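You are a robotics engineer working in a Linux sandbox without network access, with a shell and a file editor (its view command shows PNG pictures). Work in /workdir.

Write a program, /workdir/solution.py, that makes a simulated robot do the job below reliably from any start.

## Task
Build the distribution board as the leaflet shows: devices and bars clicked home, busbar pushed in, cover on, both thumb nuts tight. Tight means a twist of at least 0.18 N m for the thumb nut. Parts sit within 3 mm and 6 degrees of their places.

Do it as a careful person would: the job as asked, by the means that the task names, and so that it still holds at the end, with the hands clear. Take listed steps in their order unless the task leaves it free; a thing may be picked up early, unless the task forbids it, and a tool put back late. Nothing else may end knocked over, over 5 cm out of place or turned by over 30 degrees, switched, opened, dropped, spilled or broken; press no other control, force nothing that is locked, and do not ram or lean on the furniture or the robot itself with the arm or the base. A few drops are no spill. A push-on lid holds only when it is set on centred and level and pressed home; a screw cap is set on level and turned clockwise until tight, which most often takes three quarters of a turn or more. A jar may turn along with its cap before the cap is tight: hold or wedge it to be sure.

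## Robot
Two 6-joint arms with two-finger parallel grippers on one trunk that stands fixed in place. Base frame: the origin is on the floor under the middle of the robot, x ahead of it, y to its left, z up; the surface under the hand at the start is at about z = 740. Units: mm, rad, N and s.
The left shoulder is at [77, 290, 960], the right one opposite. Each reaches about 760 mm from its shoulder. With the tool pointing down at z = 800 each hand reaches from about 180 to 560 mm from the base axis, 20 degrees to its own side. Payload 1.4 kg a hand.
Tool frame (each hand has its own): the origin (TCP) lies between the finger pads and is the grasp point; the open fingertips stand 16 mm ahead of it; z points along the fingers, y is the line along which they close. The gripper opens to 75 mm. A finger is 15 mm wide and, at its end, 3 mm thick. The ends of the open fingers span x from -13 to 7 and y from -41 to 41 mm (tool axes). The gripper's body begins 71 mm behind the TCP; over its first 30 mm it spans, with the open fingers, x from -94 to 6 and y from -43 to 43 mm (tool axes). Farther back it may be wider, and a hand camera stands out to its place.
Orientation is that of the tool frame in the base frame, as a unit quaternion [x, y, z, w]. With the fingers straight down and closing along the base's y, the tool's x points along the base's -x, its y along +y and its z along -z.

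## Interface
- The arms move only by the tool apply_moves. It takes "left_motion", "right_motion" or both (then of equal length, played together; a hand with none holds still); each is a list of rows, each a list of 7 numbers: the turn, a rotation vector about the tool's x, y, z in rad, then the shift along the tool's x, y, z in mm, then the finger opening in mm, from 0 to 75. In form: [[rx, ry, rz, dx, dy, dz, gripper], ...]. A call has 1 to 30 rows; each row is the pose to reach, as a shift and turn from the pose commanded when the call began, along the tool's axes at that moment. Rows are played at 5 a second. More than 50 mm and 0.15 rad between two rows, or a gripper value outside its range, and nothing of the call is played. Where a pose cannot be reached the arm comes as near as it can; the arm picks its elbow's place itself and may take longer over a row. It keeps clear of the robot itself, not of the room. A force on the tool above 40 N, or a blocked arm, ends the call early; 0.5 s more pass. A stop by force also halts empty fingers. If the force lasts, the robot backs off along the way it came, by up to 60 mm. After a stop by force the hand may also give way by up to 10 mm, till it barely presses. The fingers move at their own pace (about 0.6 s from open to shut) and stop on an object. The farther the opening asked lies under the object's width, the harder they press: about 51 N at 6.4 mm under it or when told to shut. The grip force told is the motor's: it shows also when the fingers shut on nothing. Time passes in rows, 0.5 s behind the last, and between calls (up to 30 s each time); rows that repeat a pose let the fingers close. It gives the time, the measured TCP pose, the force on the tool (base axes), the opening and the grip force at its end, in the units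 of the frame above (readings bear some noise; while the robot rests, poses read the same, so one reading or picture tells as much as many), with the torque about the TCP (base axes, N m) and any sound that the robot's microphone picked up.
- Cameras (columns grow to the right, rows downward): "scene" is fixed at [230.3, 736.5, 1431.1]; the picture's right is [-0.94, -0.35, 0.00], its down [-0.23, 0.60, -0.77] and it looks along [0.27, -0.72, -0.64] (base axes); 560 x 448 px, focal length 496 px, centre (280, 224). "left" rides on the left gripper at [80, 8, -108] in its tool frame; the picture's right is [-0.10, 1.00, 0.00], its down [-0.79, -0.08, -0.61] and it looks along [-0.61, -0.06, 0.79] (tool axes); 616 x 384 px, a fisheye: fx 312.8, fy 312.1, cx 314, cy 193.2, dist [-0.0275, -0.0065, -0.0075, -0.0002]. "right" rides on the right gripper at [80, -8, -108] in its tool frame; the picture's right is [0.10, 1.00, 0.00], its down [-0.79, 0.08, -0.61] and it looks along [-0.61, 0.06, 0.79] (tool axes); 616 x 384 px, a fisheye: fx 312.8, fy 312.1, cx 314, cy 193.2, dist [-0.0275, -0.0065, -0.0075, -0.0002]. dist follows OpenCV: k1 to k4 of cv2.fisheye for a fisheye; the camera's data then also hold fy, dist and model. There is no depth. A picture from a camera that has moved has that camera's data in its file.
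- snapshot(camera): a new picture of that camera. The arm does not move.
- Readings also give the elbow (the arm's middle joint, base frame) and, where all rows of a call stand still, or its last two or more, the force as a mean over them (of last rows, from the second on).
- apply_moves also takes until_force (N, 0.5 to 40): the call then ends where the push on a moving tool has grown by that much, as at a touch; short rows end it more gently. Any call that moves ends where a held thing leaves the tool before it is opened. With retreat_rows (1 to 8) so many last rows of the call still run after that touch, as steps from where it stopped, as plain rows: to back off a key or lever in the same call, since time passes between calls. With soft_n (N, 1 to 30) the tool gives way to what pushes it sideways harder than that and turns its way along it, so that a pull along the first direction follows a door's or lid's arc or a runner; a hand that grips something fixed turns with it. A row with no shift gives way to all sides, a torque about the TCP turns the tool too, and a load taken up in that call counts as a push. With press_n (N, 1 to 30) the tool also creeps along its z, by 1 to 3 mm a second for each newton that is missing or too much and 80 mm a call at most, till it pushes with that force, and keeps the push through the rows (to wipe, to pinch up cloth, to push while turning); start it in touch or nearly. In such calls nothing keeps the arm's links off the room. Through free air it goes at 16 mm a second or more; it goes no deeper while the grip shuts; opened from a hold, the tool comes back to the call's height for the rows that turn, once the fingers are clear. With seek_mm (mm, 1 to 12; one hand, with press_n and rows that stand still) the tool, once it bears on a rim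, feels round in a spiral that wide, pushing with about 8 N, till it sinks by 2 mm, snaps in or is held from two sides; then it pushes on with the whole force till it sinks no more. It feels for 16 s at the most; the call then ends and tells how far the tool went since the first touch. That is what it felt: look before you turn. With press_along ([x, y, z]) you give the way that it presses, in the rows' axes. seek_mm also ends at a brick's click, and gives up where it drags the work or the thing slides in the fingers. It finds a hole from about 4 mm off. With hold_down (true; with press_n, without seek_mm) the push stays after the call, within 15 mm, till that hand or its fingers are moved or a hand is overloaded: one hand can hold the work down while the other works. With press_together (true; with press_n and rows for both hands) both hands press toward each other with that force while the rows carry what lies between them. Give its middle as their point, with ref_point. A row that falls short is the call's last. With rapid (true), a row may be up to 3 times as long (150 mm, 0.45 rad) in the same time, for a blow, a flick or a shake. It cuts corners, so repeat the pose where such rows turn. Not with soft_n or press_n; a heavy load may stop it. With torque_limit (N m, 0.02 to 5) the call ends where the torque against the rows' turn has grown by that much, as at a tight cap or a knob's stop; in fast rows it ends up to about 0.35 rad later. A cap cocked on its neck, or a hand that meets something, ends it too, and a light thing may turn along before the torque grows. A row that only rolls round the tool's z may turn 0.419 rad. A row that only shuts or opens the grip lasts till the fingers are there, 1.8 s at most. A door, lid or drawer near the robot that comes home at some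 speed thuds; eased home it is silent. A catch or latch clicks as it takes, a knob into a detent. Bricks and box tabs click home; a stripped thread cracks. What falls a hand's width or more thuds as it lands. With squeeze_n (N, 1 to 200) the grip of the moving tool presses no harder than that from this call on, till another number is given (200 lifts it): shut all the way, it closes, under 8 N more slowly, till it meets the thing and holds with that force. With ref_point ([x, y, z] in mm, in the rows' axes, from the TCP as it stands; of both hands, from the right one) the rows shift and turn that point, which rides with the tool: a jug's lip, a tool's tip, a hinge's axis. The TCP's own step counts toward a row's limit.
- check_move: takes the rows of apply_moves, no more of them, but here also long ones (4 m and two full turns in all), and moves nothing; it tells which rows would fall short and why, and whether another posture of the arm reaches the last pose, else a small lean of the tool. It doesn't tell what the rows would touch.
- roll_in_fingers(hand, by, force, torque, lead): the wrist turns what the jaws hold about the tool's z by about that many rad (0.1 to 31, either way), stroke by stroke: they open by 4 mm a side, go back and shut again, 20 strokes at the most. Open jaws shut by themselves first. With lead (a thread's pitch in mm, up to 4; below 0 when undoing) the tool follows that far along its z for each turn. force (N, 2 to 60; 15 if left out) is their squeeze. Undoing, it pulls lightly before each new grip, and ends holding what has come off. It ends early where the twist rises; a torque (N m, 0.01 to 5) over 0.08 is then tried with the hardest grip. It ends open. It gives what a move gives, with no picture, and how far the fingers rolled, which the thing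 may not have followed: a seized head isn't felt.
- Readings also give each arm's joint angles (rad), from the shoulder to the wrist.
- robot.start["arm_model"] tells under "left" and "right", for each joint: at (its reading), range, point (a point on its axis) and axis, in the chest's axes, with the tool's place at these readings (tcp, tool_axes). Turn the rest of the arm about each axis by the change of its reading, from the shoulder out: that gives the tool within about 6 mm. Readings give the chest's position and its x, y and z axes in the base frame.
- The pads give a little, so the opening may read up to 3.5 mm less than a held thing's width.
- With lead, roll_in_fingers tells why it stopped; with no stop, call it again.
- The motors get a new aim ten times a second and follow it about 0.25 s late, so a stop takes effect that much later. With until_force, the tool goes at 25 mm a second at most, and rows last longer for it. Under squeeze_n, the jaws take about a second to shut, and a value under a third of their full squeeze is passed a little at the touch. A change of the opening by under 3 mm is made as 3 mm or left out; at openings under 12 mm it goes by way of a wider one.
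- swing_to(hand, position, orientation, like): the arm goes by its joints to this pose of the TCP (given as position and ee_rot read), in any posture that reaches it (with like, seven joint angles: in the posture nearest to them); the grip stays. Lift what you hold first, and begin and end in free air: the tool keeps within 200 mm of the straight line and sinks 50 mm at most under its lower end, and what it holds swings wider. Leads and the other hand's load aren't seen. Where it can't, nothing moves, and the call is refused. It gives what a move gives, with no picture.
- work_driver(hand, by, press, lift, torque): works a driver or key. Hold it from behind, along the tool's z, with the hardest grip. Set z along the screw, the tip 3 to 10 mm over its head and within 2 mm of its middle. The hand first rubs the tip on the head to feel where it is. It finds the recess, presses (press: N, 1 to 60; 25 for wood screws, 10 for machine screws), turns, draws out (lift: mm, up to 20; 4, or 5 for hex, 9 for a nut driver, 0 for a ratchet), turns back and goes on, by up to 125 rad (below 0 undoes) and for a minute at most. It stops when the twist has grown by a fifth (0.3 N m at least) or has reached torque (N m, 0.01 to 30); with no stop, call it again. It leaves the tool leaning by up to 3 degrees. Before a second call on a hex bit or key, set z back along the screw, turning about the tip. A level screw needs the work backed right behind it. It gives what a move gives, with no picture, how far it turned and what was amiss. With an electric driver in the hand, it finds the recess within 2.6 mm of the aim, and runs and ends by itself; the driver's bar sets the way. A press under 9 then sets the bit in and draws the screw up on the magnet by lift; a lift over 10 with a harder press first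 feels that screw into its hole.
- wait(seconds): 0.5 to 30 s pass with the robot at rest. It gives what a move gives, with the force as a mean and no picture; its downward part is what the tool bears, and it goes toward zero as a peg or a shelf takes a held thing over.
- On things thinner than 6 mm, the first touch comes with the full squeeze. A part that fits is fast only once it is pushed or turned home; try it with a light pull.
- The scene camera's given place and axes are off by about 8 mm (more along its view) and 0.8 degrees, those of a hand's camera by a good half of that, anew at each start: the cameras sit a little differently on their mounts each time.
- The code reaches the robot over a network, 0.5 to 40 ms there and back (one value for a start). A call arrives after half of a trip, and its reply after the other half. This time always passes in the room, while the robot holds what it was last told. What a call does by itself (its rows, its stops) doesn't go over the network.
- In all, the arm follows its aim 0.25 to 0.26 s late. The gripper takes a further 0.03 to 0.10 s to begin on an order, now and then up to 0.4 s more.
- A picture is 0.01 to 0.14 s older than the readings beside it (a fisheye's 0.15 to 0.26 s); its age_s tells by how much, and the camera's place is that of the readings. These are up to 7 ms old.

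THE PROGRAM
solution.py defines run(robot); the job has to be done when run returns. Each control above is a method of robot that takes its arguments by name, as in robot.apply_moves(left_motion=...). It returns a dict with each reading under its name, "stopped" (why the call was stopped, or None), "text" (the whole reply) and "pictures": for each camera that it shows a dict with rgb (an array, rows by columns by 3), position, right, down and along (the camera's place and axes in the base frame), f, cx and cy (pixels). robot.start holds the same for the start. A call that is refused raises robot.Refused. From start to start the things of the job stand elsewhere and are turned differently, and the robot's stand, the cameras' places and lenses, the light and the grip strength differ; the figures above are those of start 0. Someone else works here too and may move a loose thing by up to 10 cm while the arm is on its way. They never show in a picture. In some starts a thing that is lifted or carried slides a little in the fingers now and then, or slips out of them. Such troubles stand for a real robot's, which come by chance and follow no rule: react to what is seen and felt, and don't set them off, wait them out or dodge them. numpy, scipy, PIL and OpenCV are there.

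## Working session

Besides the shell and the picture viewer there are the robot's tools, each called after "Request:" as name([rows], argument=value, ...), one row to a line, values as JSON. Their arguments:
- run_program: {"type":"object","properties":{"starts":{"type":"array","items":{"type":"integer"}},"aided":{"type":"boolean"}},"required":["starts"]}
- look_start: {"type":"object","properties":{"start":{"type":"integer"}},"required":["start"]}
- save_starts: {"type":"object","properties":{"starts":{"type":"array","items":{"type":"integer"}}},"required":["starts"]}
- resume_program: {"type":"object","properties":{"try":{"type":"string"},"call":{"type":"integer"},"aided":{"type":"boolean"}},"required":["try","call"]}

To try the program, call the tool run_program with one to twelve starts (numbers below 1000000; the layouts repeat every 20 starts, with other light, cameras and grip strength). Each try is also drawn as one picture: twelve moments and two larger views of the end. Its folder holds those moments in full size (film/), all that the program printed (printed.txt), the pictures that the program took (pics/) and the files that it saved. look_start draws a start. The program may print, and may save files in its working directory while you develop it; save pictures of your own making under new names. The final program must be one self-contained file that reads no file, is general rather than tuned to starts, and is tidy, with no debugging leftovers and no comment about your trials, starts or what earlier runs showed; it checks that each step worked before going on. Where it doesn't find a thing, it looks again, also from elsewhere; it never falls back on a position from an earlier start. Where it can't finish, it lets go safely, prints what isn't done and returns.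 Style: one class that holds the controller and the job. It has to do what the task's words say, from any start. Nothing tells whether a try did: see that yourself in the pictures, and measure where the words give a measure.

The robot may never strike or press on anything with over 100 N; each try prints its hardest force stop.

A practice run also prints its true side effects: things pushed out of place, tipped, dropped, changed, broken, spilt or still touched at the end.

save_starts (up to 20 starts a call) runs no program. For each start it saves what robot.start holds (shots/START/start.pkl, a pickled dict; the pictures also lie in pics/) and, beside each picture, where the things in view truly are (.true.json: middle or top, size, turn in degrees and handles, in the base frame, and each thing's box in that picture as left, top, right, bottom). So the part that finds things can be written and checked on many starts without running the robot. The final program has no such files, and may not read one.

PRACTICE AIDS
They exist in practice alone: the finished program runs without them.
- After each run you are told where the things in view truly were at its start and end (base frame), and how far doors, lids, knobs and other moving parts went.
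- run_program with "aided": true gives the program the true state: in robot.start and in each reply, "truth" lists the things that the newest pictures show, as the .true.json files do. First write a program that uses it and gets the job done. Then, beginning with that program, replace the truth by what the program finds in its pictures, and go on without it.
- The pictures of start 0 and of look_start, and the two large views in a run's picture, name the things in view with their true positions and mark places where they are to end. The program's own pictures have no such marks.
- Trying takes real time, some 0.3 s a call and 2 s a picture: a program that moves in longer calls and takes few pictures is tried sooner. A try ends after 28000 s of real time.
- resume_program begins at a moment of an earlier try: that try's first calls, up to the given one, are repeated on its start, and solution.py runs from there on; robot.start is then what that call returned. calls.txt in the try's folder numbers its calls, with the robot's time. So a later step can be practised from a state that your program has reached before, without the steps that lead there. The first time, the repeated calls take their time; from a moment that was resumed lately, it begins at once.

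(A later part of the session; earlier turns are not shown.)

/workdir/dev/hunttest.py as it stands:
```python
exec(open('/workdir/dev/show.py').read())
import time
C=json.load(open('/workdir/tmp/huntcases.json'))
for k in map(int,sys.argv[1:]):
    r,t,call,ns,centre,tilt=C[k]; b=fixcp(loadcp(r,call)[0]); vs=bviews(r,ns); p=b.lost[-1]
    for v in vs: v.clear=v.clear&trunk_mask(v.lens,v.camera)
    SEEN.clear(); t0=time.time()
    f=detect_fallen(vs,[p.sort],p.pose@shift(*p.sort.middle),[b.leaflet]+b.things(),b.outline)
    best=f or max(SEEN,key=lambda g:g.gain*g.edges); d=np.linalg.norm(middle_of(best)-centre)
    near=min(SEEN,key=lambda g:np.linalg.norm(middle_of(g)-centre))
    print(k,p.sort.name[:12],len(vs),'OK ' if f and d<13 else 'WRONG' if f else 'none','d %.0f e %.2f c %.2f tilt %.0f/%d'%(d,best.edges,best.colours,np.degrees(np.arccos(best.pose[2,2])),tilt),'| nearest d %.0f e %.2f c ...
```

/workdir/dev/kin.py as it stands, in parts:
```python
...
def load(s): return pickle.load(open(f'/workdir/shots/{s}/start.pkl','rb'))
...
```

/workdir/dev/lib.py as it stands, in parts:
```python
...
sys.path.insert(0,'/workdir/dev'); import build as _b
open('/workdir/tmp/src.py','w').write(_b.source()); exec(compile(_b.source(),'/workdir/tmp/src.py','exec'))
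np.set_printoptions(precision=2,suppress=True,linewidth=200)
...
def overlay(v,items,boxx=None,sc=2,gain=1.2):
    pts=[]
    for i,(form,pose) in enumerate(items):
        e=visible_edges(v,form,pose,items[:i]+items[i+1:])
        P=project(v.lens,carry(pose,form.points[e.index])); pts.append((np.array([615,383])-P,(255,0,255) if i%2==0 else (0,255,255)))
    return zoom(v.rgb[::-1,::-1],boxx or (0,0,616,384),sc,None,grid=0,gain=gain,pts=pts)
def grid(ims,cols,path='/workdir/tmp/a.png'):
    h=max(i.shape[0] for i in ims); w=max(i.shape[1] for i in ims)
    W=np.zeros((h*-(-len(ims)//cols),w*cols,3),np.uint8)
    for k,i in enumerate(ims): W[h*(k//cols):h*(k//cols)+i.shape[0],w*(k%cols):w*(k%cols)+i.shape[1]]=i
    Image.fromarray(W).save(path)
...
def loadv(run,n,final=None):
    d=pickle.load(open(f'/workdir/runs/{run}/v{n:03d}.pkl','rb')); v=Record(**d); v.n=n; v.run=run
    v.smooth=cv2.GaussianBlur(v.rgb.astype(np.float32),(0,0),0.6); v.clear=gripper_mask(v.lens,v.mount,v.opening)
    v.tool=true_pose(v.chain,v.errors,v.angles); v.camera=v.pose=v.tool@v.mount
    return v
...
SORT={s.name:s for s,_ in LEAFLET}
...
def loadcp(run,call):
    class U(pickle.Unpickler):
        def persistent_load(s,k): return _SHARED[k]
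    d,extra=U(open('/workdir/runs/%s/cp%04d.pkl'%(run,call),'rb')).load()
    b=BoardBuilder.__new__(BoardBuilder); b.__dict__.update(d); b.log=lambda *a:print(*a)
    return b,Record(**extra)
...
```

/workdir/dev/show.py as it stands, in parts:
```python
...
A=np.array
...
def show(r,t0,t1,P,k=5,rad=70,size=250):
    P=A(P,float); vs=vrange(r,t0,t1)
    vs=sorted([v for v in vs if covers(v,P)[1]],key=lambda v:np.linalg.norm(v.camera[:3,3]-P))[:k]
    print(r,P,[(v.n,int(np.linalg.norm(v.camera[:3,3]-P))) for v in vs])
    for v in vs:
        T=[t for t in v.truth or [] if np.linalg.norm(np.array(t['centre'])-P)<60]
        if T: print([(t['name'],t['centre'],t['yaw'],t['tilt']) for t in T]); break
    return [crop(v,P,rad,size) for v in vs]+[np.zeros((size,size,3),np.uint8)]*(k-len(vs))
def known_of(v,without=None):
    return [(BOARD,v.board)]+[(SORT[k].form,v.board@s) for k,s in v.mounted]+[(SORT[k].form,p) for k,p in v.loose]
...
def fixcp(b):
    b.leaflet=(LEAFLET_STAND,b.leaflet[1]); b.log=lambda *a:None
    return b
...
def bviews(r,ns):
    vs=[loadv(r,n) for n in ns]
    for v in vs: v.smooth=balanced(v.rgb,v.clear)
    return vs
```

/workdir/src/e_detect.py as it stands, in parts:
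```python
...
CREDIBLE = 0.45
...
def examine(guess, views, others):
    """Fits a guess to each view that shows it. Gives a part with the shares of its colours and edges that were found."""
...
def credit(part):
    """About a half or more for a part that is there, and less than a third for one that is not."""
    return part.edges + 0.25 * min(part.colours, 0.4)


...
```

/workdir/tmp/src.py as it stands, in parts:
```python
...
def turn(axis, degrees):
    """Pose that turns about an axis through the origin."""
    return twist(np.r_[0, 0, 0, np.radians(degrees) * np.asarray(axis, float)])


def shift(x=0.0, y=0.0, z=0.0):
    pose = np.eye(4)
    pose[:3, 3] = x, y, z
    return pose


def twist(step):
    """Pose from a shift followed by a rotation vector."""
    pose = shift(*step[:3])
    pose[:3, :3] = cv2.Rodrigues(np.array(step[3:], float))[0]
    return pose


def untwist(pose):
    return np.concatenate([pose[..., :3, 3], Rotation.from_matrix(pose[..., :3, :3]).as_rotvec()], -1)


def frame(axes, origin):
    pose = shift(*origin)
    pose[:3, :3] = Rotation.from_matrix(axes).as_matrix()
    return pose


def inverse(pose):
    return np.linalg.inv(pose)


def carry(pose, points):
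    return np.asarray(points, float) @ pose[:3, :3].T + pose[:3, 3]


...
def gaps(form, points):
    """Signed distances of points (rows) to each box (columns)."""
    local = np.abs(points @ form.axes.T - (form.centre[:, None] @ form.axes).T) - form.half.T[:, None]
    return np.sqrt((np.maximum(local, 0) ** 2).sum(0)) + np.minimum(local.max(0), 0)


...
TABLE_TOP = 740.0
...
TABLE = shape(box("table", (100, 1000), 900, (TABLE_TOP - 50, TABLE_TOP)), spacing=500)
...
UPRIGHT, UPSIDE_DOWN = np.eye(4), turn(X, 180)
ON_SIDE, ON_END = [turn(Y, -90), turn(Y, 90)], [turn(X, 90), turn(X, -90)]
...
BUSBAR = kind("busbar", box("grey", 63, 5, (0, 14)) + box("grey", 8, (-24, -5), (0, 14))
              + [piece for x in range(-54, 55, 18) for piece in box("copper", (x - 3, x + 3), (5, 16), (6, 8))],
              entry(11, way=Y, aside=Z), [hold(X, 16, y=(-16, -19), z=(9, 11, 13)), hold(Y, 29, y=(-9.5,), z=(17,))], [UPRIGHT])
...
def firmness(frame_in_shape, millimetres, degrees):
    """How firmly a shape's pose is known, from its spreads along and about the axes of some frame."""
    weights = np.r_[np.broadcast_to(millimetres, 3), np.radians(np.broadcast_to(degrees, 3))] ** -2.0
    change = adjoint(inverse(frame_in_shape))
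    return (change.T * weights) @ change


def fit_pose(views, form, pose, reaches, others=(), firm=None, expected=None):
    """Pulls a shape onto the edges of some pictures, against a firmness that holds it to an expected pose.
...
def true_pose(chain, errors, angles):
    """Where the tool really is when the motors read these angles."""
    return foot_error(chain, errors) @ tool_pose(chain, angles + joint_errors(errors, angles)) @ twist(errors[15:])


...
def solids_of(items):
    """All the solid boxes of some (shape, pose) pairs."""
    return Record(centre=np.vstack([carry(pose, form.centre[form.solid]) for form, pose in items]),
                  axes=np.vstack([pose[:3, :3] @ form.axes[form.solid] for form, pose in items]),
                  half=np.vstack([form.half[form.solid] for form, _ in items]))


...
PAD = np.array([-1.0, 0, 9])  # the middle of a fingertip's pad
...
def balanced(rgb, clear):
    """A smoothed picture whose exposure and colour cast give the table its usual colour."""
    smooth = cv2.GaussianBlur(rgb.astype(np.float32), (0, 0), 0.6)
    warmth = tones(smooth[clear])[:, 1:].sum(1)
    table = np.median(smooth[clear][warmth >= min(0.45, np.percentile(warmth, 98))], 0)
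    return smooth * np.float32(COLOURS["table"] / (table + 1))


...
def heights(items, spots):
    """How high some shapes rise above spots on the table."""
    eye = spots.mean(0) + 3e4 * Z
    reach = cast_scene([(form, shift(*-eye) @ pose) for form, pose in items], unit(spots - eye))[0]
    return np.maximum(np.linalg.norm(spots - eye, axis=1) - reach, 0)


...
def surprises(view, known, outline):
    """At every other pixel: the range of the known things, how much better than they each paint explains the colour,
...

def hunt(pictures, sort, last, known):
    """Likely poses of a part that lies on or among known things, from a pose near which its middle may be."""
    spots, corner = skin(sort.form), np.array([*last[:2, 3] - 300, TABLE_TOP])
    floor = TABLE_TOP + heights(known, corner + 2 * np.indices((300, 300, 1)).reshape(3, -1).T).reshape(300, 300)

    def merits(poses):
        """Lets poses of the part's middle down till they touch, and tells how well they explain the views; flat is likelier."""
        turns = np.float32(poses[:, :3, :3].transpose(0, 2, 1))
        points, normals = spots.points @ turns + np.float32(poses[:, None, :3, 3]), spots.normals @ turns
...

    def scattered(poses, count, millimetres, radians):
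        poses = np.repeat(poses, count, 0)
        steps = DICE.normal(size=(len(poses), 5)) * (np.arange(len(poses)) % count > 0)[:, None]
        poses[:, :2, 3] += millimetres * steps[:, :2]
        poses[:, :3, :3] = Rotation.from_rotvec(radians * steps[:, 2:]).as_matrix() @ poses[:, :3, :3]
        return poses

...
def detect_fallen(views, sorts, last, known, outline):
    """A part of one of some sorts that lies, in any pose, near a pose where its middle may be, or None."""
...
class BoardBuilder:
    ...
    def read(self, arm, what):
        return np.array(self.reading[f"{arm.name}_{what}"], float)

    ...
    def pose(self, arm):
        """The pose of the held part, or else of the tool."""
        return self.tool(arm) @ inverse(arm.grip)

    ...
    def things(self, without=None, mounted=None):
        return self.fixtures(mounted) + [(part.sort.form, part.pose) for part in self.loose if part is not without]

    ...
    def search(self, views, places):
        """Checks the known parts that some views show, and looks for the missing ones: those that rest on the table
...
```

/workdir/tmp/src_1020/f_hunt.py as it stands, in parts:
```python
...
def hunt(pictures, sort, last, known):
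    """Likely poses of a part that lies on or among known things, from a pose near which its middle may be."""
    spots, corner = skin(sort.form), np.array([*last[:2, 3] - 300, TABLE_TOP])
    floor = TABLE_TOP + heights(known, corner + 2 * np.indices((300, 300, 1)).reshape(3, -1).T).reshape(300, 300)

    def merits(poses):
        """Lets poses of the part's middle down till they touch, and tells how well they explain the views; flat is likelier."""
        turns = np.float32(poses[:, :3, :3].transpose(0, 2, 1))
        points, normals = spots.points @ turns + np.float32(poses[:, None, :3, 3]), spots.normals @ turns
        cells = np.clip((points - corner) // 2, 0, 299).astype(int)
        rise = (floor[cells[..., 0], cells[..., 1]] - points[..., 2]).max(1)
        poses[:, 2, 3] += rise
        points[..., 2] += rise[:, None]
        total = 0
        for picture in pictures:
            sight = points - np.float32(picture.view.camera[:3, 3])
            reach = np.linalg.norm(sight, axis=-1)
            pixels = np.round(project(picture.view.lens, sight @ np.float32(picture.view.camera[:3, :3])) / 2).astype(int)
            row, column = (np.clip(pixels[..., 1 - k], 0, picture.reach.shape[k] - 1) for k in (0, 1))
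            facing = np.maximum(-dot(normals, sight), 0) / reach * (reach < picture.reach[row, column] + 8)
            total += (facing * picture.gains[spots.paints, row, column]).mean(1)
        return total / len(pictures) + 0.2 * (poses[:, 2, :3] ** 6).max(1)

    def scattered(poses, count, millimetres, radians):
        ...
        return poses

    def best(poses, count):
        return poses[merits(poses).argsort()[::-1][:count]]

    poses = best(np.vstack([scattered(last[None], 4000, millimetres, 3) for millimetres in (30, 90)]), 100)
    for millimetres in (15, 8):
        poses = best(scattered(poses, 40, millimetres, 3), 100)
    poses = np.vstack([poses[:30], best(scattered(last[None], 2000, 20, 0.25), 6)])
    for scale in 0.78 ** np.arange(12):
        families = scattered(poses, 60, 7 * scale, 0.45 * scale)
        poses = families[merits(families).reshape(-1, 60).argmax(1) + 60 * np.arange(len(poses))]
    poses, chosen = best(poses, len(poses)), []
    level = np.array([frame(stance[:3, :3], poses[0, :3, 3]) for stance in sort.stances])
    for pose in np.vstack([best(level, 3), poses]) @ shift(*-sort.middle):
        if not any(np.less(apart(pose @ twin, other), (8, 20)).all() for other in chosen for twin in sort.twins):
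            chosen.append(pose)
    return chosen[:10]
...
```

```bash
cd /workdir; cat > dev/ins.py <<'E'
import glob,re,sys,numpy as np
want=sys.argv[1]
for f in sorted(g for a in sys.argv[2:] for g in glob.glob('/workdir/runs/%s*/log.txt'%a)):
    part=None; out=''; pushes=[]
    for l in open(f):
        w=l.split()
        if w[1]=='PLAN':
            m=re.match(r'\S+ PLAN (.*?) (left|right) \S+ w (\S+) lean \S+ (\S+)',l); part=m.group(1)
            if re.search(want,part) and ' seat ' in l: out+=' || %s w%.0f l%.0f'%(part[:2],float(m.group(3)),float(m.group(4)))
        if part and re.search(want,part):
            if w[1]=='PUSH': pushes.append(w[2])
            if w[1]=='SHORT': out+=' %.1f'%float(w[2])+(('%s@%s;'%(w[3][0],pushes[-1][:2] if pushes else '')) if len(w)>3 else ''); pushes=[] if len(w)>3 else pushes
            if w[1]=='INSPECT': out+=' I[%s]'%' '.join('%.1f'%float(x) for x in l.split('[')[1].split()[:3])
            if w[1]=='PRESS': out+=' PRESS'
    print(f.split('/')[3][9:],out)
E
python dev/ins.py ' bar' 032 034 035 036 | cut -c1-330
```

```text
220  || ne w56 l25 2.9 2.1F@23; I[-0.1 -0.7 1.7] PRESS || ea w14 l5 -0.3 1.2F@27; I[0.1 -0.2 1.0] PRESS
225  || ne w56 l25 -1.4 0.0F@23; I[0.3 0.6 1.7] PRESS || ea w14 l0 || ea w14 l5 -0.8 1.1F@27; I[-0.5 -0.1 1.2] PRESS
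231  || ne w56 l40 || ne w56 l45 || ne w56 l40 -2.2 0.9F@15; I[-0.8 -1.2 0.5] PRESS || ea w56 l25 1.8 1.7F@23; I[-0.2 -0.3 1.4] PRESS
232  || ne w56 l25 || ne w14 l25 0.7 2.5F@23; I[-0.7 0.1 1.6] PRESS || ea w56 l15 -0.1 -0.0F@27; I[-0.1 0.5 1.6] PRESS
241  || ne w56 l30 0.4 0.8F@23; I[0.0 0.7 1.2] PRESS || ea w14 l5 0.6 2.3F@27; I[-0.0 -0.3 0.5] PRESS
242  || ne w14 l20 -0.5 0.9F@23; I[-0.5 -0.3 2.1] PRESS || ea w14 l25 1.4 2.6F@23; I[1.2 -0.1 2.4] PRESS
244  || ne w14 l30 1.7 2.6F@23; I[-0.4 0.2 0.6] PRESS || ea w14 l25 || ea w56 l20 1.6 2.4F@27; I[-0.3 -0.7 1.5] PRESS
246  || ne w56 l30 1.6 1.7F@23; I[-0.3 -0.2 1.6] PRESS || ea w14 l25 1.1 2.9F@23; I[0.1 0.4 2.4] PRESS
247  || ne w56 l40 1.2 -0.1F@19; I[-0.0 -1.7 0.8] PRESS || ea w56 l20 2.5 0.6F@27; I[0.1 -0.4 1.7] PRESS
248  || ne w56 l25 3.1 0.1F@23; I[0.1 -1.6 0.8] PRESS || ea w14 l25 -0.7 1.5F@23; I[0.2 -0.2 1.0] PRESS
249  || ne w56 l30 -0.1 1.1F@23; I[-0.1 -1.0 0.8] PRESS || ea w14 l15 0.6 2.0F@27; I[0.0 -0.6 1.0] PRESS
250  || ne w56 l30 0.7 1.2F@19; I[0.1 1.3 0.9] PRESS || ea w56 l20 0.7 1.2F@27; I[0.1 -0.2 2.0] PRESS
252  || ne w56 l25 1.1 0.9F@23; I[0.0 -1.1 1.1] PRESS || ea w56 l15 4.8 4.6F@27; 0.9 1.7F@27; I[-0.2 0.2 2.1] PRESS
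253  || ne w56 l25 3.7 4.5F@23; 3.3 3.7F@23; 3.2 4.2F@23; || ne w56 l25 0.4 0.8F@23; I[-0.0 1.3 1.2] PRESS || ea w14 l25 0.2 1.6F@23; I[-0.1 0.3 1.2] PRESS
254  || ne w14 l25 -0.3 1.1F@23; I[-0.3 -0.4 0.9] PRESS || ea w14 l25 || ea w14 l25 -0.3 0.7F@23; I[0.2 -0.3 0.7] PRESS
255  || ne w14 l15 0.6 1.7F@27; I[-0.1 -0.5 1.0] PRESS || ea w14 l30 0.6 2.0F@23; I[0.4 -0.4 1.5] PRESS
256  || ne w14 l25 1.1 2.6F@23; I[0.3 0.1 1.5] PRESS || ea w14 l15 1.0 0.5F@27; I[-1.0 0.1 1.8] PRESS PRESS || ea w14 l30 || ea w56 l20 0.6 1.2F@27; I[-0.1 -0.1 1.6] PRESS
257  || ne w56 l25 1.2 1.9F@23; I[0.1 -0.7 1.8] PRESS || ea w14 l25 2.4 2.5T@19; I[-0.2 0.0 2.7]
258  || ne w14 l25 0.6 1.2F@23; I[-0.4 -0.4 2.2] PRESS || ea w14 l5 0.7 1.7F@27; I[0.7 -0.2 2.9] PRESS
259  || ne w56 l30 -0.6 0.3F@23; I[-0.3 -1.0 1.0] PRESS || ea w14 l25 1.1 2.1F@23; I[0.6 -0.2 2.4] PRESS
276  || ne w14 l25 1.1 1.8F@23; I[-0.2 0.3 1.6] PRESS || ea w14 l15 2.0 3.7F@27; 2.8 4.5F@27; 3.0 4.5F@27; || ea w56 l20 4.4 5.2F@27; 6.7 7.3F@23; 3.5 4.1F@27; || ea w14 l30 1.4 2.2F@27; I[1.3 1.0 1.6] PRESS
277  || ne w56 l30 -0.2 1.0F@23; I[-0.0 -1.3 0.8] PRESS || ea w14 l25 1.1 2.2F@23; I[0.2 -0.1 1.3] PRESS
278  || ne w14 l25 0.4 1.1F@23; I[0.1 0.1 1.2] PRESS || ea w14 l5 -0.0 1.2F@27; I[0.3 0.2 1.1] PRESS
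279  || ne w56 l30 1.4 3.0F@23; I[0.0 -1.3 0.8] PRESS || ea w14 l25 0.0 1.7F@23; I[-0.3 -0.2 2.2] PRESS
```

```bash
cd /workdir; sed -n '/^def loadv/,/^def [a-z]/p' dev/lib.py | head -20; cat > dev/griptest.py <<'E'
exec(open('/workdir/dev/show.py').read())
rows=pickle.load(open('/workdir/tmp/grips.pkl','rb'))
k,n=int(sys.argv[1]),int(sys.argv[2]); out=[]
for r in [r for r in rows if r['seat'] and r['run'][:3] in sys.argv[3:]][k::n]:
    v=loadv(r['run'],r['view'])
    if not v.held: continue
    v.smooth=balanced(v.rgb,v.clear); T=true_pose(v.chain,v.errors,v.angles); v.camera=T@v.mount
    others=known_of(v); form=SORT[v.held].form
    slides = [np.eye(4), shift(z=6), shift(x=6), shift(x=-6)] + [turn(Y, d) for d in (-10, 10, -22, 22)]
    starts=[T@shift(*PAD)@s@shift(*-PAD)@inverse(v.grip) for s in slides]
    firm=firmness(v.grip@shift(*PAD),(4,.4,4),(1,6,1)); res=[]
    for s,reach in [(starts[0],(5,3,2,2))]+[(s,(14,10,7,5,3,2,2)) for s in starts]:
        f=fit_pose([v],form,s,reach,others,firm,starts[0])
        res.append((f.score,*(untwist(inverse(v.grip)@inverse(f.pose)@T)*[1,1,1,57,57,57])[[0,2,4]]))
    out.append((r,A(res)))
pickle.dump(out,open('/workdir/tmp/gt%d.pkl'%k,'wb'))
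E
export OMP_NUM_THREADS=1; (timeout 550 python dev/griptest.py 0 2 034 035 036 & timeout 550 python dev/griptest.py 1 2 034 035 036; wait) 2>&1 | tail -5
python - <<'E'
import pickle,numpy as np
np.set_printoptions(precision=2,suppress=True,linewidth=200)
R=sum([pickle.load(open('/workdir/tmp/gt%d.pkl'%k,'rb')) for k in (0,1)],[])
print(len(R))
for r,a in sorted(R,key=lambda e:(e[0]['run'],e[0]['t'])):
    b=a[a[:,0].argmax()]; used=np.r_[r['score'],r['v'][[0,2,4]]]
    if np.linalg.norm(b[1:3]-used[1:3])>2: print(r['run'][9:],r['view'],r['part'][:12],'used',used,'best',a[:,0].argmax(),b,'tight',a[0],r['short'][-1:])
E
```

```text
def loadv(run,n,final=None):
    d=pickle.load(open(f'/workdir/runs/{run}/v{n:03d}.pkl','rb')); v=Record(**d); v.n=n; v.run=run
    v.smooth=cv2.GaussianBlur(v.rgb.astype(np.float32),(0,0),0.6); v.clear=gripper_mask(v.lens,v.mount,v.opening)
    v.tool=true_pose(v.chain,v.errors,v.angles); v.camera=v.pose=v.tool@v.mount
    return v
def partviews(run):
380
256 90 earth bar used [0.53 0.61 0.47 1.55] best 3 [ 0.57 -1.48  3.26 -1.27] tight [ 0.57 -1.47  3.3  -1.41] ['0.50 False']
257 136 busbar used [ 0.52 -0.3   2.28 -5.29] best 5 [ 0.62  0.51 -0.55  0.79] tight [0.61 0.21 0.02 0.68] ['1.48 False']
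258 116 busbar used [ 0.53  1.22 -0.46 -4.1 ] best 0 [ 0.56 -0.54  1.44 -0.  ] tight [ 0.56 -0.54  1.44 -0.  ] ['-1.86 False']
276 89 earth bar used [ 0.49 -1.88  2.71 -2.7 ] best 0 [ 0.53  0.5  -1.    4.26] tight [ 0.53  0.5  -1.    4.26] ['7.35 False']
277 143 busbar used [ 0.63  0.25  0.76 -0.23] best 5 [ 0.64  0.    3.   -2.47] tight [ 0.63  0.28  0.71 -0.22] ['-2.30 False']
```

```bash
cd /workdir; python - <<'E'
import pickle,numpy as np
np.set_printoptions(precision=2,suppress=True,linewidth=200)
R=sum([pickle.load(open('/workdir/tmp/gt%d.pkl'%k,'rb')) for k in (0,1)],[])
for r,a in R:
    if (r['run'][9:],r['view']) in [('256',186),('256',187),('257',114),('257',116),('244',147)]: print(r['run'],r['view'],r['score'],r['v'][[0,2,4]]); print(a)
E
cat > tmp/v1.py <<'E'
exec(open('/workdir/dev/show.py').read())
ims=[]
for r,n,corr in (('036_start256',186,(-7.71,-0.08,9.34,0.24,7.56,0.23)),('036_start256',187,(8.16,0,-7.1,-.25,-6.53,0))):
    v=loadv(r,n); T=v.tool; form=SORT[v.held].form
    for g in (v.grip, v.grip@twist(A(corr)/[1,1,1,57,57,57])):
        ims.append(overlay(v,[(form,inverse(v.camera)@T@inverse(g))],(130,90,490,290),2,1.5))
grid(ims,2)
E
python tmp/v1.py
```

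```text
034_start244 147 0.52 [1.12 0.78 0.49]
[[ 0.52  1.12  0.78  0.5 ]
 [ 0.52  1.12  0.78  0.49]
 [ 0.52  1.14  0.75  0.48]
 [ 0.16 -2.94  0.37 -4.34]
 [ 0.52  1.14  0.76  0.49]
 [ 0.52  1.13  0.77  0.5 ]
 [ 0.52  1.14  0.76  0.49]
 [ 0.28 -0.89  3.24 23.2 ]
 [ 0.52  1.13  0.78  0.48]]
036_start256 186 0.53 [-7.71  9.34  7.56]
[[ 0.48  0.08  0.52 -0.14]
 [ 0.53 -7.71  9.34  7.56]
 [ 0.51 -7.57  9.26  7.32]
 [ 0.48 -7.36  9.32  6.63]
 [ 0.45 -6.76  9.32  5.3 ]
 [ 0.45 -6.73  9.31  5.26]
 [ 0.38 -5.92  8.02  4.39]
 [ 0.51 -7.59  9.26  7.37]
 [ 0.47 -7.3   9.33  6.43]]
036_start257 114 0.36 [-3.5  -2.83 -1.87]
[[ 0.25 -1.65 -1.06  3.45]
 [ 0.35 -3.57 -2.74 -1.8 ]
 [ 0.36 -3.65 -2.7  -0.75]
 [ 0.36 -3.5  -2.83 -1.87]
 [ 0.27  1.3   3.27 15.68]
 [ 0.35 -3.55 -2.78 -1.61]
 [ 0.35 -3.86 -2.34 -1.18]
 [ 0.36 -3.52 -2.85 -1.07]
 [ 0.22  4.04  2.07  0.7 ]]
036_start257 116 0.37 [ 0.5  -0.37 -2.31]
[[ 0.37  0.48 -0.33 -2.37]
 [ 0.37  0.37 -0.2  -2.49]
 [ 0.37  0.5  -0.37 -2.31]
 [ 0.37  0.48 -0.35 -2.31]
 [ 0.36 -2.53  3.2  16.05]
 [ 0.37 -2.55  3.22 16.06]
 [ 0.37  0.5  -0.37 -2.34]
 [ 0.35 -0.42  0.63  0.34]
 [ 0.36  0.3  -0.47  0.12]]
036_start256 187 0.65 [ 8.16 -7.1  -6.53]
[[ 0.53  4.84 -2.43 -8.63]
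 [ 0.65  8.16 -7.1  -6.53]
 [ 0.65  8.17 -7.1  -6.54]
 [ 0.41 -2.49  2.23 -3.91]
 [ 0.65  8.16 -7.11 -6.53]
 [ 0.65  8.16 -7.1  -6.53]
 [ 0.65  8.16 -7.1  -6.53]
 [ 0.65  8.16 -7.1  -6.53]
 [ 0.65  8.17 -7.1  -6.54]]
```

View /workdir/tmp/a.png

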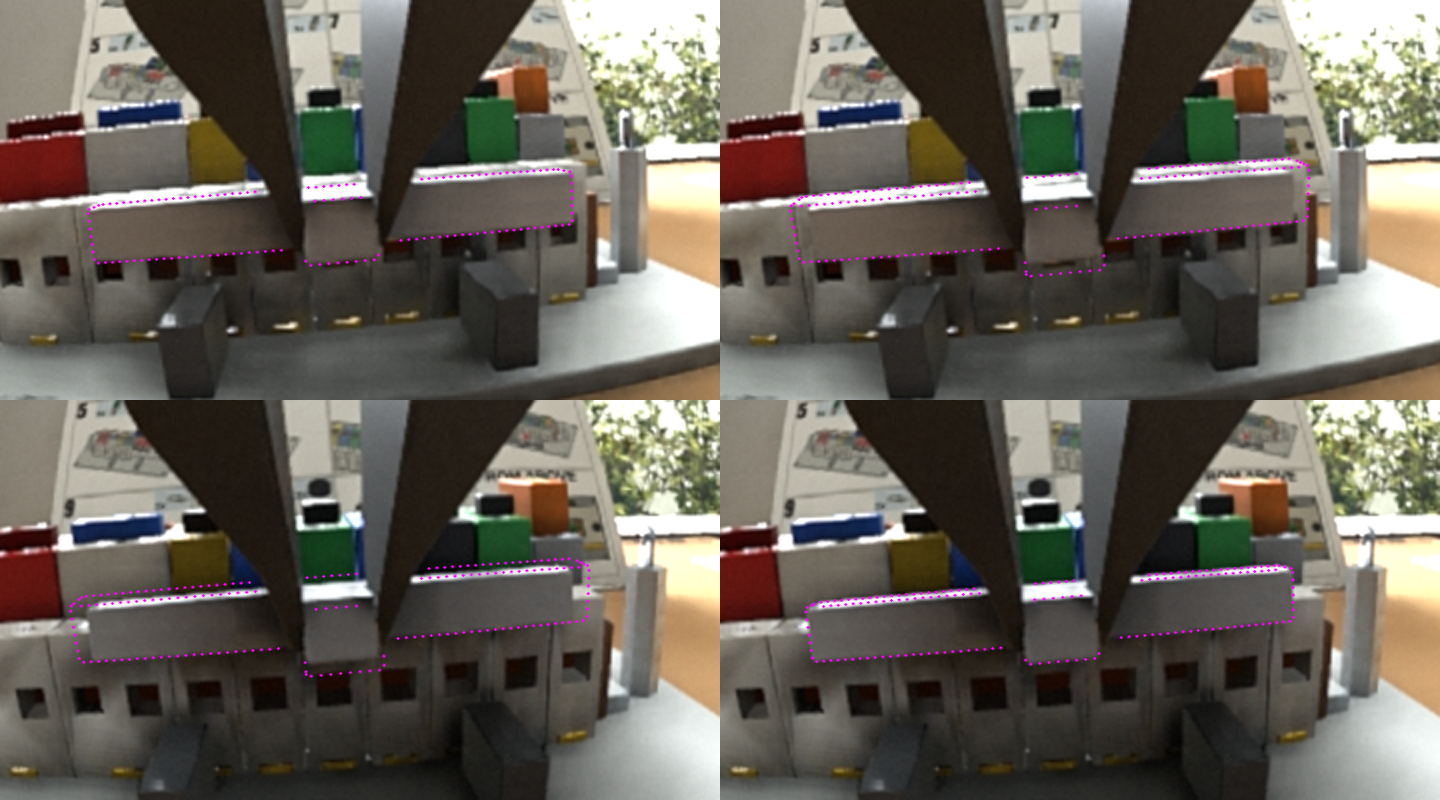

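```bash
cd /workdir; sed -n '/^def colour_gain/,/^def detect(/p' src/e_detect.py; cat > tmp/h1.py <<'E'
exec(open('/workdir/dev/show.py').read())
SEEN=[]
r='036_start256'; b=fixcp(loadcp(r,1369)[0]); vs=bviews(r,range(191,197))
known=[b.leaflet]+b.things(); last=b.lost[-1].pose@shift(*BUSBAR.middle)
f=detect_fallen(vs,[BUSBAR],last,known,b.outline); print(f)
for g in SEEN: print(carry(g.pose,BUSBAR.middle),g.pose[2,:3],'gain %.0f edges %.2f col %.2f credit %.2f'%(g.gain,g.edges,g.colours,credit(g)), gaps(solids_of(known+[(TABLE,np.eye(4))]),carry(g.pose,BUSBAR.form.points[::3])).min())
P=shift(444,-45,770)@turn(Z,-86)@turn(X,90)@shift(*-BUSBAR.middle)
P=b.board@inverse(shift(495,-30,748)@turn(Z,-90))@P
fit=fit_pose(vs,BUSBAR.form,P,(8,6,4,3,3),known,firmness(shift(*BUSBAR.middle),5,10)); g=examine(Record(sort=BUSBAR,pose=fit.pose),vs,known)
print('true',carry(g.pose,BUSBAR.middle),g.pose[2,:3],'gain %.0f edges %.2f col %.2f credit %.2f'%(g.gain,g.edges,g.colours,credit(g)),CREDIBLE)
E
python tmp/h1.py
```

```text
def colour_gain(view, form, pose, others, stride=1):
    """How much better a shape explains a view's colours than what lies behind it, and the area in which it shows.
    Each square millimetre adds about 1 to the gain where the paint is right, and -1 where the table shows."""
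    into = inverse(view.camera)
    corners = project(view.lens, carry(into @ pose, form.corners.reshape(-1, 3)))
    ranges = (np.arange(max(low, 0), min(high + 1, size), stride)
              for low, high, size in zip(corners.min(0).astype(int), corners.max(0), view.lens.size))
    pixels = np.stack(np.meshgrid(*ranges), -1).reshape(-1, 2).astype(int)
    pixels = pixels[in_sight(view, pixels)]
    directions = rays(view.lens, pixels)
    reach, paint, normal = cast(form, into @ pose, directions)
    hit = np.isfinite(reach)
    behind, backdrop, facing, _ = cast_scene([(other, into @ place) for other, place in others], directions[hit])
    tone, up = tones(view.smooth[pixels[hit, 1], pixels[hit, 0]]), view.camera[2, :3]
    area = (reach[hit] < behind + 2) * (stride * reach[hit] / view.lens.focal[0]) ** 2
    own, rival = (likelihood(tone, paints, MIXED, np.where(normals @ up > 0.7, FULL, SHADE))
                  for paints, normals in ((paint[hit], normal[hit]), (backdrop, facing)))
    return np.array([area @ np.log((own + 2) / (rival + 2)) / 4.5, area.sum()])


def grounded(sort, pose):
    """The nearest pose in which a part rests on the table."""
    stance = max(sort.stances, key=lambda candidate: candidate[2, :3] @ pose[2, :3])
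    spin = pose[:3, :3] @ stance[:3, :3].T
    rested = turn(Z, np.degrees(np.arctan2(spin[1, 0] - spin[0, 1], spin[0, 0] + spin[1, 1]))) @ stance
    return shift(*(carry(pose, sort.middle) - carry(rested, sort.middle))[:2], TABLE_TOP) @ rested


def resting(sort, pose):
    return np.less(apart(grounded(sort, pose), pose), (5, 8)).all()


def settled(sort, pose):
    return grounded(sort, pose) if resting(sort, pose) else pose


def middle_of(part):
    return carry(part.pose, part.sort.middle)


def righted(guess):
    """The guess that a part is not upside down after all."""
    middle = shift(*guess.sort.middle)
    return Record(sort=guess.sort, pose=grounded(guess.sort, guess.pose @ middle @ UPSIDE_DOWN @ inverse(middle)))


def leeway(sort, pose, millimetres, degrees):
    """The firmness of a loose part. One that rests on the table may be elsewhere on it, but stays level with it."""
    level = (millimetres, millimetres, max(1.5, 5 - millimetres)), (0.3, 0.3, degrees)
    spreads = level if resting(sort, pose) else (min(millimetres, 3), 3)
    return firmness(inverse(pose) @ shift(*carry(pose, sort.middle)), *spreads)


def glance(guess, views, others):
    """A quick measure of how well a guess explains the colours in some views."""
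    gains = [colour_gain(view, guess.sort.form, guess.pose, others, 3) for view in views_of(views, middle_of(guess), 4)]
    guess.gain, area = np.mean(gains, 0)
    return guess.gain / (area + 1)


def examine(guess, views, others):
    """Fits a guess to each view that shows it. Gives a part with the shares of its colours and edges that were found."""
    sort, views = guess.sort, views_of(views, middle_of(guess), 8)
    pose = settled(sort, guess.pose)
    fits = [fit_pose([view], sort.form, pose, (8, 5, 3, 2), others, leeway(sort, pose, 6, 6), pose) for view in views]
    gain, area = np.mean([colour_gain(view, sort.form, fit.pose, others) for view, fit in zip(views, fits)], 0)
    step = np.median([untwist(inverse(pose) @ fit.pose) for fit in fits], 0)
    pose = grounded(sort, pose @ twist(step)) if resting(sort, pose) else pose @ twist(step)
    return Record(sort=sort, pose=pose, gain=gain, colours=gain / (area + 1),
                  edges=np.average([fit.score for fit in fits], weights=[fit.count for fit in fits]),
                  sights=[(view, fit.pose) for view, fit in zip(views, fits)])


def credit(part):
    """About a half or more for a part that is there, and less than a third for one that is not."""
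    return part.edges + 0.25 * min(part.colours, 0.4)


def mark_evidence(view, pose):
    """Above zero where a view shows yellow or green on a mark at a pose, and below where it should but does not."""
    pixels, shown = covers(view, carry(pose, list(itertools.product(range(-4, 5, 2), (-1.5, 0, 1.5), (-1, 0, 1)))))
    tone = tones(sample(view.smooth, pixels))
    tint = np.sort(np.clip(np.minimum(tone[:, 2], 1) - tone[:, 1], 0, 0.6))[-10:].mean()
    return shown.all() * max(unit(view.camera[:3, 3] - pose[:3, 3]) @ pose[:3, 2], 0) * (tint - 0.15)


def identify(part, sorts, others):
    """Gives a part the sort and the way round, among those with its outline, that its views show best.
    Tells by how much that way round leads."""
    mark, options = part.sort.mark, []
    for sort in (sort for sort in sorts if np.allclose(sort.form.high, part.sort.form.high)):
        for flip in mark.flips if mark else [UPRIGHT]:
            evidence = sum(colour_gain(view, sort.form, pose @ flip, others)[0] / 400
                           + (mark_evidence(view, pose @ flip @ mark.pose) if mark else 0) for view, pose in part.sights)
            options.append((evidence, sort, flip))
    options.sort(key=lambda option: -option[0])
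    evidence, part.sort, flip = options[0]
    part.pose, part.sights = settled(part.sort, part.pose @ flip), [(view, pose @ flip) for view, pose in part.sights]
    return evidence - options[1][0] if mark else np.inf


def clash(form, pose, other, place):
    """Whether two shapes take up the same room."""
    if apart(pose, place)[0] > 500:
        return False
    return any(gaps(outer, carry(step, (inner.corners + inner.centre[:, None]).reshape(-1, 3) / 2)).min() < -1
               for inner, outer, step in ((form, other, inverse(place) @ pose), (other, form, inverse(pose) @ place)))


def detect(views, maps, outline, wanted, known):
None
[677.74 -94.58 843.76] [-0.06  0.29  0.95] gain 15 edges 0.15 col 0.02 credit 0.16 -7.078356043111057
[681.11 -93.7  772.83] [0.17 0.98 0.04] gain -368 edges 0.15 col -0.24 credit 0.09 -5.706665516640328
[687.33 -51.07 763.27] [-0.06  0.99 -0.15] gain -131 edges 0.18 col -0.09 credit 0.15 -18.153322831192895
[685.86 -31.14 845.7 ] [ 0.08 -0.04  1.  ] gain -180 edges 0.16 col -0.14 credit 0.12 -6.477635323723462
[105.46  80.85 761.31] [-0.31 -0.88  0.36] gain 600 edges 0.10 col 0.28 credit 0.17 -2.146091749926427
[ 685.62 -115.02  851.08] [ 0. -0.  1.] gain 0 edges 0.00 col 0.00 credit 0.00 -11.515351875988813
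[751.17  18.97 853.58] [ 0.08 -0.99 -0.07] gain -30 edges 0.20 col -0.04 credit 0.19 -65.1222290001466
[778.19  19.61 891.79] [-0.99  0.16 -0.06] gain -110 edges 0.18 col -0.20 credit 0.13 -42.57108702851292
[744.56 -82.01 851.39] [-0.  0. -1.] gain 0 edges 0.00 col 0.00 credit 0.00 -48.01390372824284
[686.68 -98.45 832.48] [-0.98 -0.21  0.04] gain -40 edges 0.22 col -0.03 credit 0.22 7.86651987336478
true [442.95 -46.15 768.58] [-0.    1.   -0.01] gain 613 edges 0.65 col 0.31 credit 0.72 0.45
```

```bash
cd /workdir; cat dev/ht.sh; ls dev; cat >> tmp/h1.py <<'E'
import inspect
src=open('/workdir/tmp/src.py').read(); i=src.index('def hunt('); j=src.index('    def scattered(')
exec(src[i:j].replace('def hunt(','def hunt2(')+'    return merits\n')
pictures=[surprises(view, known, b.outline) for view in vs]
m=hunt2(pictures,BUSBAR,last,known)
C=g.pose@shift(*BUSBAR.middle)
Q=A([shift(x,y)@C for x,y in [(0,0),(2,0),(-2,0),(4,0),(-4,0),(8,0),(-8,0),(0,4),(0,9),(0,18)]]+[shift(*C[:3,3])@turn(Z,a)@shift(*-C[:3,3])@C for a in (3,-3,6,-6)]); print(m(Q),Q[:,2,3])
Q=A([s.pose@shift(*BUSBAR.middle) for s in SEEN]); print(m(Q))
E
python tmp/h1.py | tail -3
```

```text
cd /workdir; export OMP_NUM_THREADS=1 OPENBLAS_NUM_THREADS=1; (python dev/hunttest.py $1 > /tmp/o1 2>&1 &  python dev/hunttest.py $2 > /tmp/o2 2>&1; wait); cat /tmp/o1 /tmp/o2
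base0.py
base1.py
boards.py
build.py
cam.py
dettest.py
dettest2.py
dlib.py
drops.py
dt.sh
e1.py
e10.py
e11.py
e12.py
e2.py
e3.py
e4.py
e5.py
e6.py
e7.py
e8.py
e9.py
ev.sh
fb2.py
fb3.py
fb4.py
fingfit.py
fingfit2.py
fitboard.py
grips.py
griptest.py
hooks.py
ht.sh
hunttest.py
ins.py
jam.py
kfit.py
kfit2.py
kfit3.py
kin.py
leaf.py
lensfit.py
lg.sh
lib.py
mkhunt.py
mont.py
nuts.py
parts0.py
parts1.py
plantest.py
pt.sh
raw.sh
resid.py
show.py
t1.py
t2.py
truthpose.py
why.py
true [442.95 -46.15 768.58] [-0.    1.   -0.01] gain 613 edges 0.65 col 0.31 credit 0.72 0.45
[ 0.33  0.06  0.2   0.04  0.09 -0.15 -0.09  0.2   0.12  0.25  0.09  0.29  0.07  0.2 ] [769.22 790.56 769.22 797.13 769.21 815.94 769.22 769.24 769.27 769.27 790.56 769.22 797.13 769.21]
[0.15 0.18 0.19 0.2  0.09 0.2  0.19 0.18 0.2  0.17]
```

```bash
cd /workdir; cat dev/hunttest.py dev/mkhunt.py; cat dev/drops.py; ls tmp/*.pkl | head -30
```

```text
exec(open('/workdir/dev/show.py').read())
import time
C=json.load(open('/workdir/tmp/huntcases.json'))
for k in map(int,sys.argv[1:]):
    r,t,call,ns,centre,tilt=C[k]; b=fixcp(loadcp(r,call)[0]); vs=bviews(r,ns); p=b.lost[-1]
    for v in vs: v.clear=v.clear&trunk_mask(v.lens,v.camera)
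    SEEN.clear(); t0=time.time()
    f=detect_fallen(vs,[p.sort],p.pose@shift(*p.sort.middle),[b.leaflet]+b.things(),b.outline)
    best=f or max(SEEN,key=lambda g:g.gain*g.edges); d=np.linalg.norm(middle_of(best)-centre)
    near=min(SEEN,key=lambda g:np.linalg.norm(middle_of(g)-centre))
    print(k,p.sort.name[:12],len(vs),'OK ' if f and d<13 else 'WRONG' if f else 'none','d %.0f e %.2f c %.2f tilt %.0f/%d'%(d,best.edges,best.colours,np.degrees(np.arccos(best.pose[2,2])),tilt),'| nearest d %.0f e %.2f c %.2f'%(np.linalg.norm(middle_of(near)-centre),near.edges,near.colours) if not (f and d<13) else '','%.0f s'%(time.time()-t0),flush=True)
exec(open('/workdir/dev/show.py').read())
cases=[]
for r in ['033_start229','033_start222','033_start234','033_start236']:
    for t,call,ns in drop_events(r):
        b=fixcp(loadcp(r,call)[0]); vs=bviews(r,ns); p=b.lost[-1]
        key={'main switch':'main switch','earth leakage breaker':'earth leakage breaker','busbar':'comb busbar','cover':'board cover'}.get(p.sort.name,'circuit breaker' if 'breaker' in p.sort.name else p.sort.name)
        kn=[carry(P,(f.low+f.high)/2) for f,P in b.things()]
        T=[x for v in vs for x in v.truth or [] if x['name']==key and min(np.linalg.norm(k-x['centre']) for k in kn)>12]
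        if not T: print(r,t,p.sort.name,'no truth'); continue
        x=min(T,key=lambda x:np.linalg.norm(middle_of(p)[:2]-x['centre'][:2]))
        if r[-3:]=='222' and t>830: ns=list(range(102,112)); x=dict(centre=[547,75,783],tilt=158)
        cases.append((r,t,call,ns,x['centre'],x['tilt']))
        print(len(cases)-1,r[-3:],t,p.sort.name,middle_of(p).round(),x['centre'],x['tilt'],'dist %.0f'%np.linalg.norm(middle_of(p)[:2]-x['centre'][:2]),'board',carry(inverse(b.board),x['centre']).round(),len(ns))
json.dump(cases,open('/workdir/tmp/huntcases.json','w'))
# deliberate drops, to practise recovery
DROP_P=0.45; OVER_P=0.6
_rng=[None]; _play=BoardBuilder.play; _travel=BoardBuilder.travel; _dropped={}
def _tr(self,arm,goal,opening=None):
    self._carry=True
    try: return _travel(self,arm,goal,opening)
    finally: self._carry=False
def _pl(self,arm,path,openings=None,**o):
    if _rng[0] is None: _rng[0]=np.random.default_rng(int(abs(self.robot.start['left_position'][0]*1000+self.robot.start['pictures']['left']['rgb'].sum())))
    rng=_rng[0]
    if getattr(self,'_carry',0) and arm.held and len(path)>5:
        self._carry=False; key=len(self.mounted)
        if not _dropped.get(key) and rng.random()<DROP_P:
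            _dropped[key]=1
            B=carry(inverse(self.board),tool_pose(arm.chain,np.array(path))[:,:3,3]); over=np.flatnonzero((abs(B[:,0])<170)&(abs(B[:,1])<100)&(np.arange(len(B))>2))
            k=rng.choice(over[:6]) if len(over) and rng.random()<OVER_P else rng.integers(4,min(10,len(path)))
            self.log('DROP',arm.held.sort.name,B[k].round())
            _play(self,arm,path[:k+1],[0]*(k-1)+[min(arm.width+14,75)]*2); _play(self,arm,[path[k]]*3,0)
            return False
    return _play(self,arm,path,openings,**o)
BoardBuilder.travel=_tr; BoardBuilder.play=_pl
tmp/B004.pkl
tmp/B007.pkl
tmp/B007b.pkl
tmp/C3.pkl
tmp/boardpieces.pkl
tmp/found_016_start0.pkl
tmp/found_016_start10.pkl
tmp/found_016_start11.pkl
tmp/found_016_start13.pkl
tmp/found_029_start102.pkl
tmp/found_029_start103.pkl
tmp/found_029_start104.pkl
tmp/found_030_start101.pkl
tmp/found_030_start105.pkl
tmp/found_030_start106.pkl
tmp/found_030_start108.pkl
tmp/found_030_start109.pkl
tmp/found_030_start112.pkl
tmp/found_030_start114.pkl
tmp/found_030_start116.pkl
tmp/grips.pkl
tmp/gt0.pkl
tmp/gt1.pkl
tmp/partobs.pkl
tmp/r1.pkl
tmp/r2.pkl
tmp/refined.pkl
tmp/tones.pkl
tmp/true11.pkl
tmp/true21.pkl
```

```bash
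cd /workdir; python - <<'E'
import json
C=json.load(open('tmp/huntcases.json'))
if C[-1][0]!='036_start256': C.append(['036_start256',1694.6,1369,list(range(191,197)),[444,-45,770],90])
json.dump(C,open('tmp/huntcases.json','w')); print(len(C))
E
N=$(python -c "import json;print(len(json.load(open('tmp/huntcases.json'))))"); time bash dev/ht.sh "$(seq -s' ' 0 2 $((N-1)))" "$(seq -s' ' 1 2 $((N-1)))" | sort -n | tee tmp/ht_before.txt
```

```text
30
0 busbar 2 OK  d 5 e 0.59 c 0.87 tilt 0/4  3 s
1 earth bar 2 OK  d 4 e 0.63 c 0.36 tilt 89/90  2 s
2 yellow break 15 OK  d 2 e 0.67 c 0.84 tilt 90/90  8 s
3 yellow break 2 OK  d 1 e 0.74 c 0.79 tilt 90/90  3 s
4 blue breaker 15 none d 16 e 0.27 c 0.28 tilt 179/127 | nearest d 16 e 0.27 c 0.28 7 s
5 blue breaker 2 OK  d 3 e 0.74 c 0.56 tilt 90/90  2 s
6 busbar 3 OK  d 3 e 0.73 c 0.88 tilt 0/0  4 s
7 earth bar 3 OK  d 2 e 0.70 c 0.25 tilt 60/60  3 s
8 main switch 3 OK  d 7 e 0.70 c 0.94 tilt 90/90  4 s
9 earth leakag 2 OK  d 5 e 0.63 c 0.78 tilt 90/90  2 s
10 earth leakag 1 OK  d 4 e 0.65 c 1.07 tilt 90/90  2 s
11 yellow break 10 none d 177 e 0.20 c -0.08 tilt 92/158 | nearest d 167 e 0.13 c -0.14 7 s
12 busbar 16 OK  d 3 e 0.68 c 0.93 tilt 0/2  5 s
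13 earth bar 4 OK  d 3 e 0.66 c 0.48 tilt 90/90  4 s
14 main switch 18 OK  d 2 e 0.74 c 0.31 tilt 87/87  8 s
15 yellow break 2 OK  d 7 e 0.53 c 0.71 tilt 0/0  3 s
16 blue breaker 3 OK  d 3 e 0.59 c 0.75 tilt 0/0  3 s
17 blue breaker 3 OK  d 3 e 0.69 c 0.92 tilt 90/90  4 s
18 black breake 2 OK  d 6 e 0.68 c 1.07 tilt 90/90  2 s
19 end stop 5 OK  d 2 e 0.54 c 0.69 tilt 89/90  4 s
20 arrester car 5 OK  d 2 e 0.70 c 0.56 tilt 90/90  4 s
21 busbar 5 OK  d 1 e 0.70 c 0.42 tilt 42/43  6 s
22 neutral bar 6 OK  d 4 e 0.67 c 0.48 tilt 89/90  5 s
23 earth bar 2 OK  d 3 e 0.64 c 0.46 tilt 89/90  2 s
24 main switch 6 OK  d 3 e 0.65 c 0.62 tilt 0/0  6 s
25 earth leakag 5 none d 14 e 0.20 c 0.55 tilt 90/90 | nearest d 13 e 0.13 c 0.64 5 s
26 earth leakag 6 none d 6 e 0.71 c 1.17 tilt 90/90 | nearest d 6 e 0.13 c 0.41 4 s
27 blue breaker 6 OK  d 4 e 0.70 c 0.61 tilt 0/0  6 s
28 green breake 6 OK  d 3 e 0.66 c 1.05 tilt 90/90  4 s
29 busbar 6 none d 232 e 0.22 c 0.04 tilt 5/90 | nearest d 215 e 0.20 c -0.16 5 s
real	1m11.169s
user	2m6.800s
sys	0m2.686s
```

```bash
cd /workdir; cp -r src tmp/src_1200; python - <<'E'
p='src/f_hunt.py'; s=open(p).read()
s=s.replace('''    floor = TABLE_TOP + heights(known, corner + 2 * np.indices((300, 300, 1)).reshape(3, -1).T).reshape(300, 300)
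''','''    floor = heights(known, corner + 2 * np.indices((300, 300, 1)).reshape(3, -1).T).reshape(300, 300)
    floor = TABLE_TOP + ndimage.minimum_filter(floor, 3)
''')
s=s.replace('''        """Lets poses of the part's middle down till they touch, and tells how well they explain the views; flat is likelier."""''',
'''        """Lets poses of the part's middle down till they touch, and tells how well they explain the views.
        Flat poses are likelier, and so are near ones."""''')
s=s.replace('''        return total / len(pictures) + 0.2 * (poses[:, 2, :3] ** 6).max(1)
''','''        distances = np.linalg.norm(poses[:, :2, 3] - last[:2, 3], axis=1)
        return total / len(pictures) + 0.2 * (poses[:, 2, :3] ** 6).max(1) - distances / 1000
''')
s=s.replace('''    poses = np.vstack([poses[:30], best(scattered(last[None], 2000, 20, 0.25), 6)])
''','''    flat = np.array([frame((turn(Z, yaw) @ side)[:3, :3], last[:3, 3])
                     for yaw in range(0, 360, 6) for side in (UPRIGHT, UPSIDE_DOWN, *ON_SIDE, *ON_END)])
    poses = np.vstack([poses[:30], best(scattered(last[None], 2000, 20, 0.25), 6), best(scattered(flat, 30, 25, 0.03), 10)])
''')
open(p,'w').write(s)
E
N=30; time bash dev/ht.sh "$(seq -s' ' 0 2 $((N-1)))" "$(seq -s' ' 1 2 $((N-1)))" | sort -n > tmp/ht_after.txt; grep -v " OK " tmp/ht_after.txt; tail -1 tmp/ht_after.txt
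```

```text
4 blue breaker 15 none d 201 e 0.12 c -0.33 tilt 92/127 | nearest d 190 e 0.13 c -0.54 7 s
11 yellow break 10 none d 12 e 0.16 c -0.09 tilt 170/158 | nearest d 12 e 0.16 c -0.09 10 s
26 earth leakag 6 none d 6 e 0.72 c 1.17 tilt 90/90 | nearest d 4 e 0.06 c 1.01 5 s
29 busbar 6 OK  d 2 e 0.65 c 0.30 tilt 90/90  9 s
real	1m30.178s
user	2m43.688s
sys	0m4.117s
```

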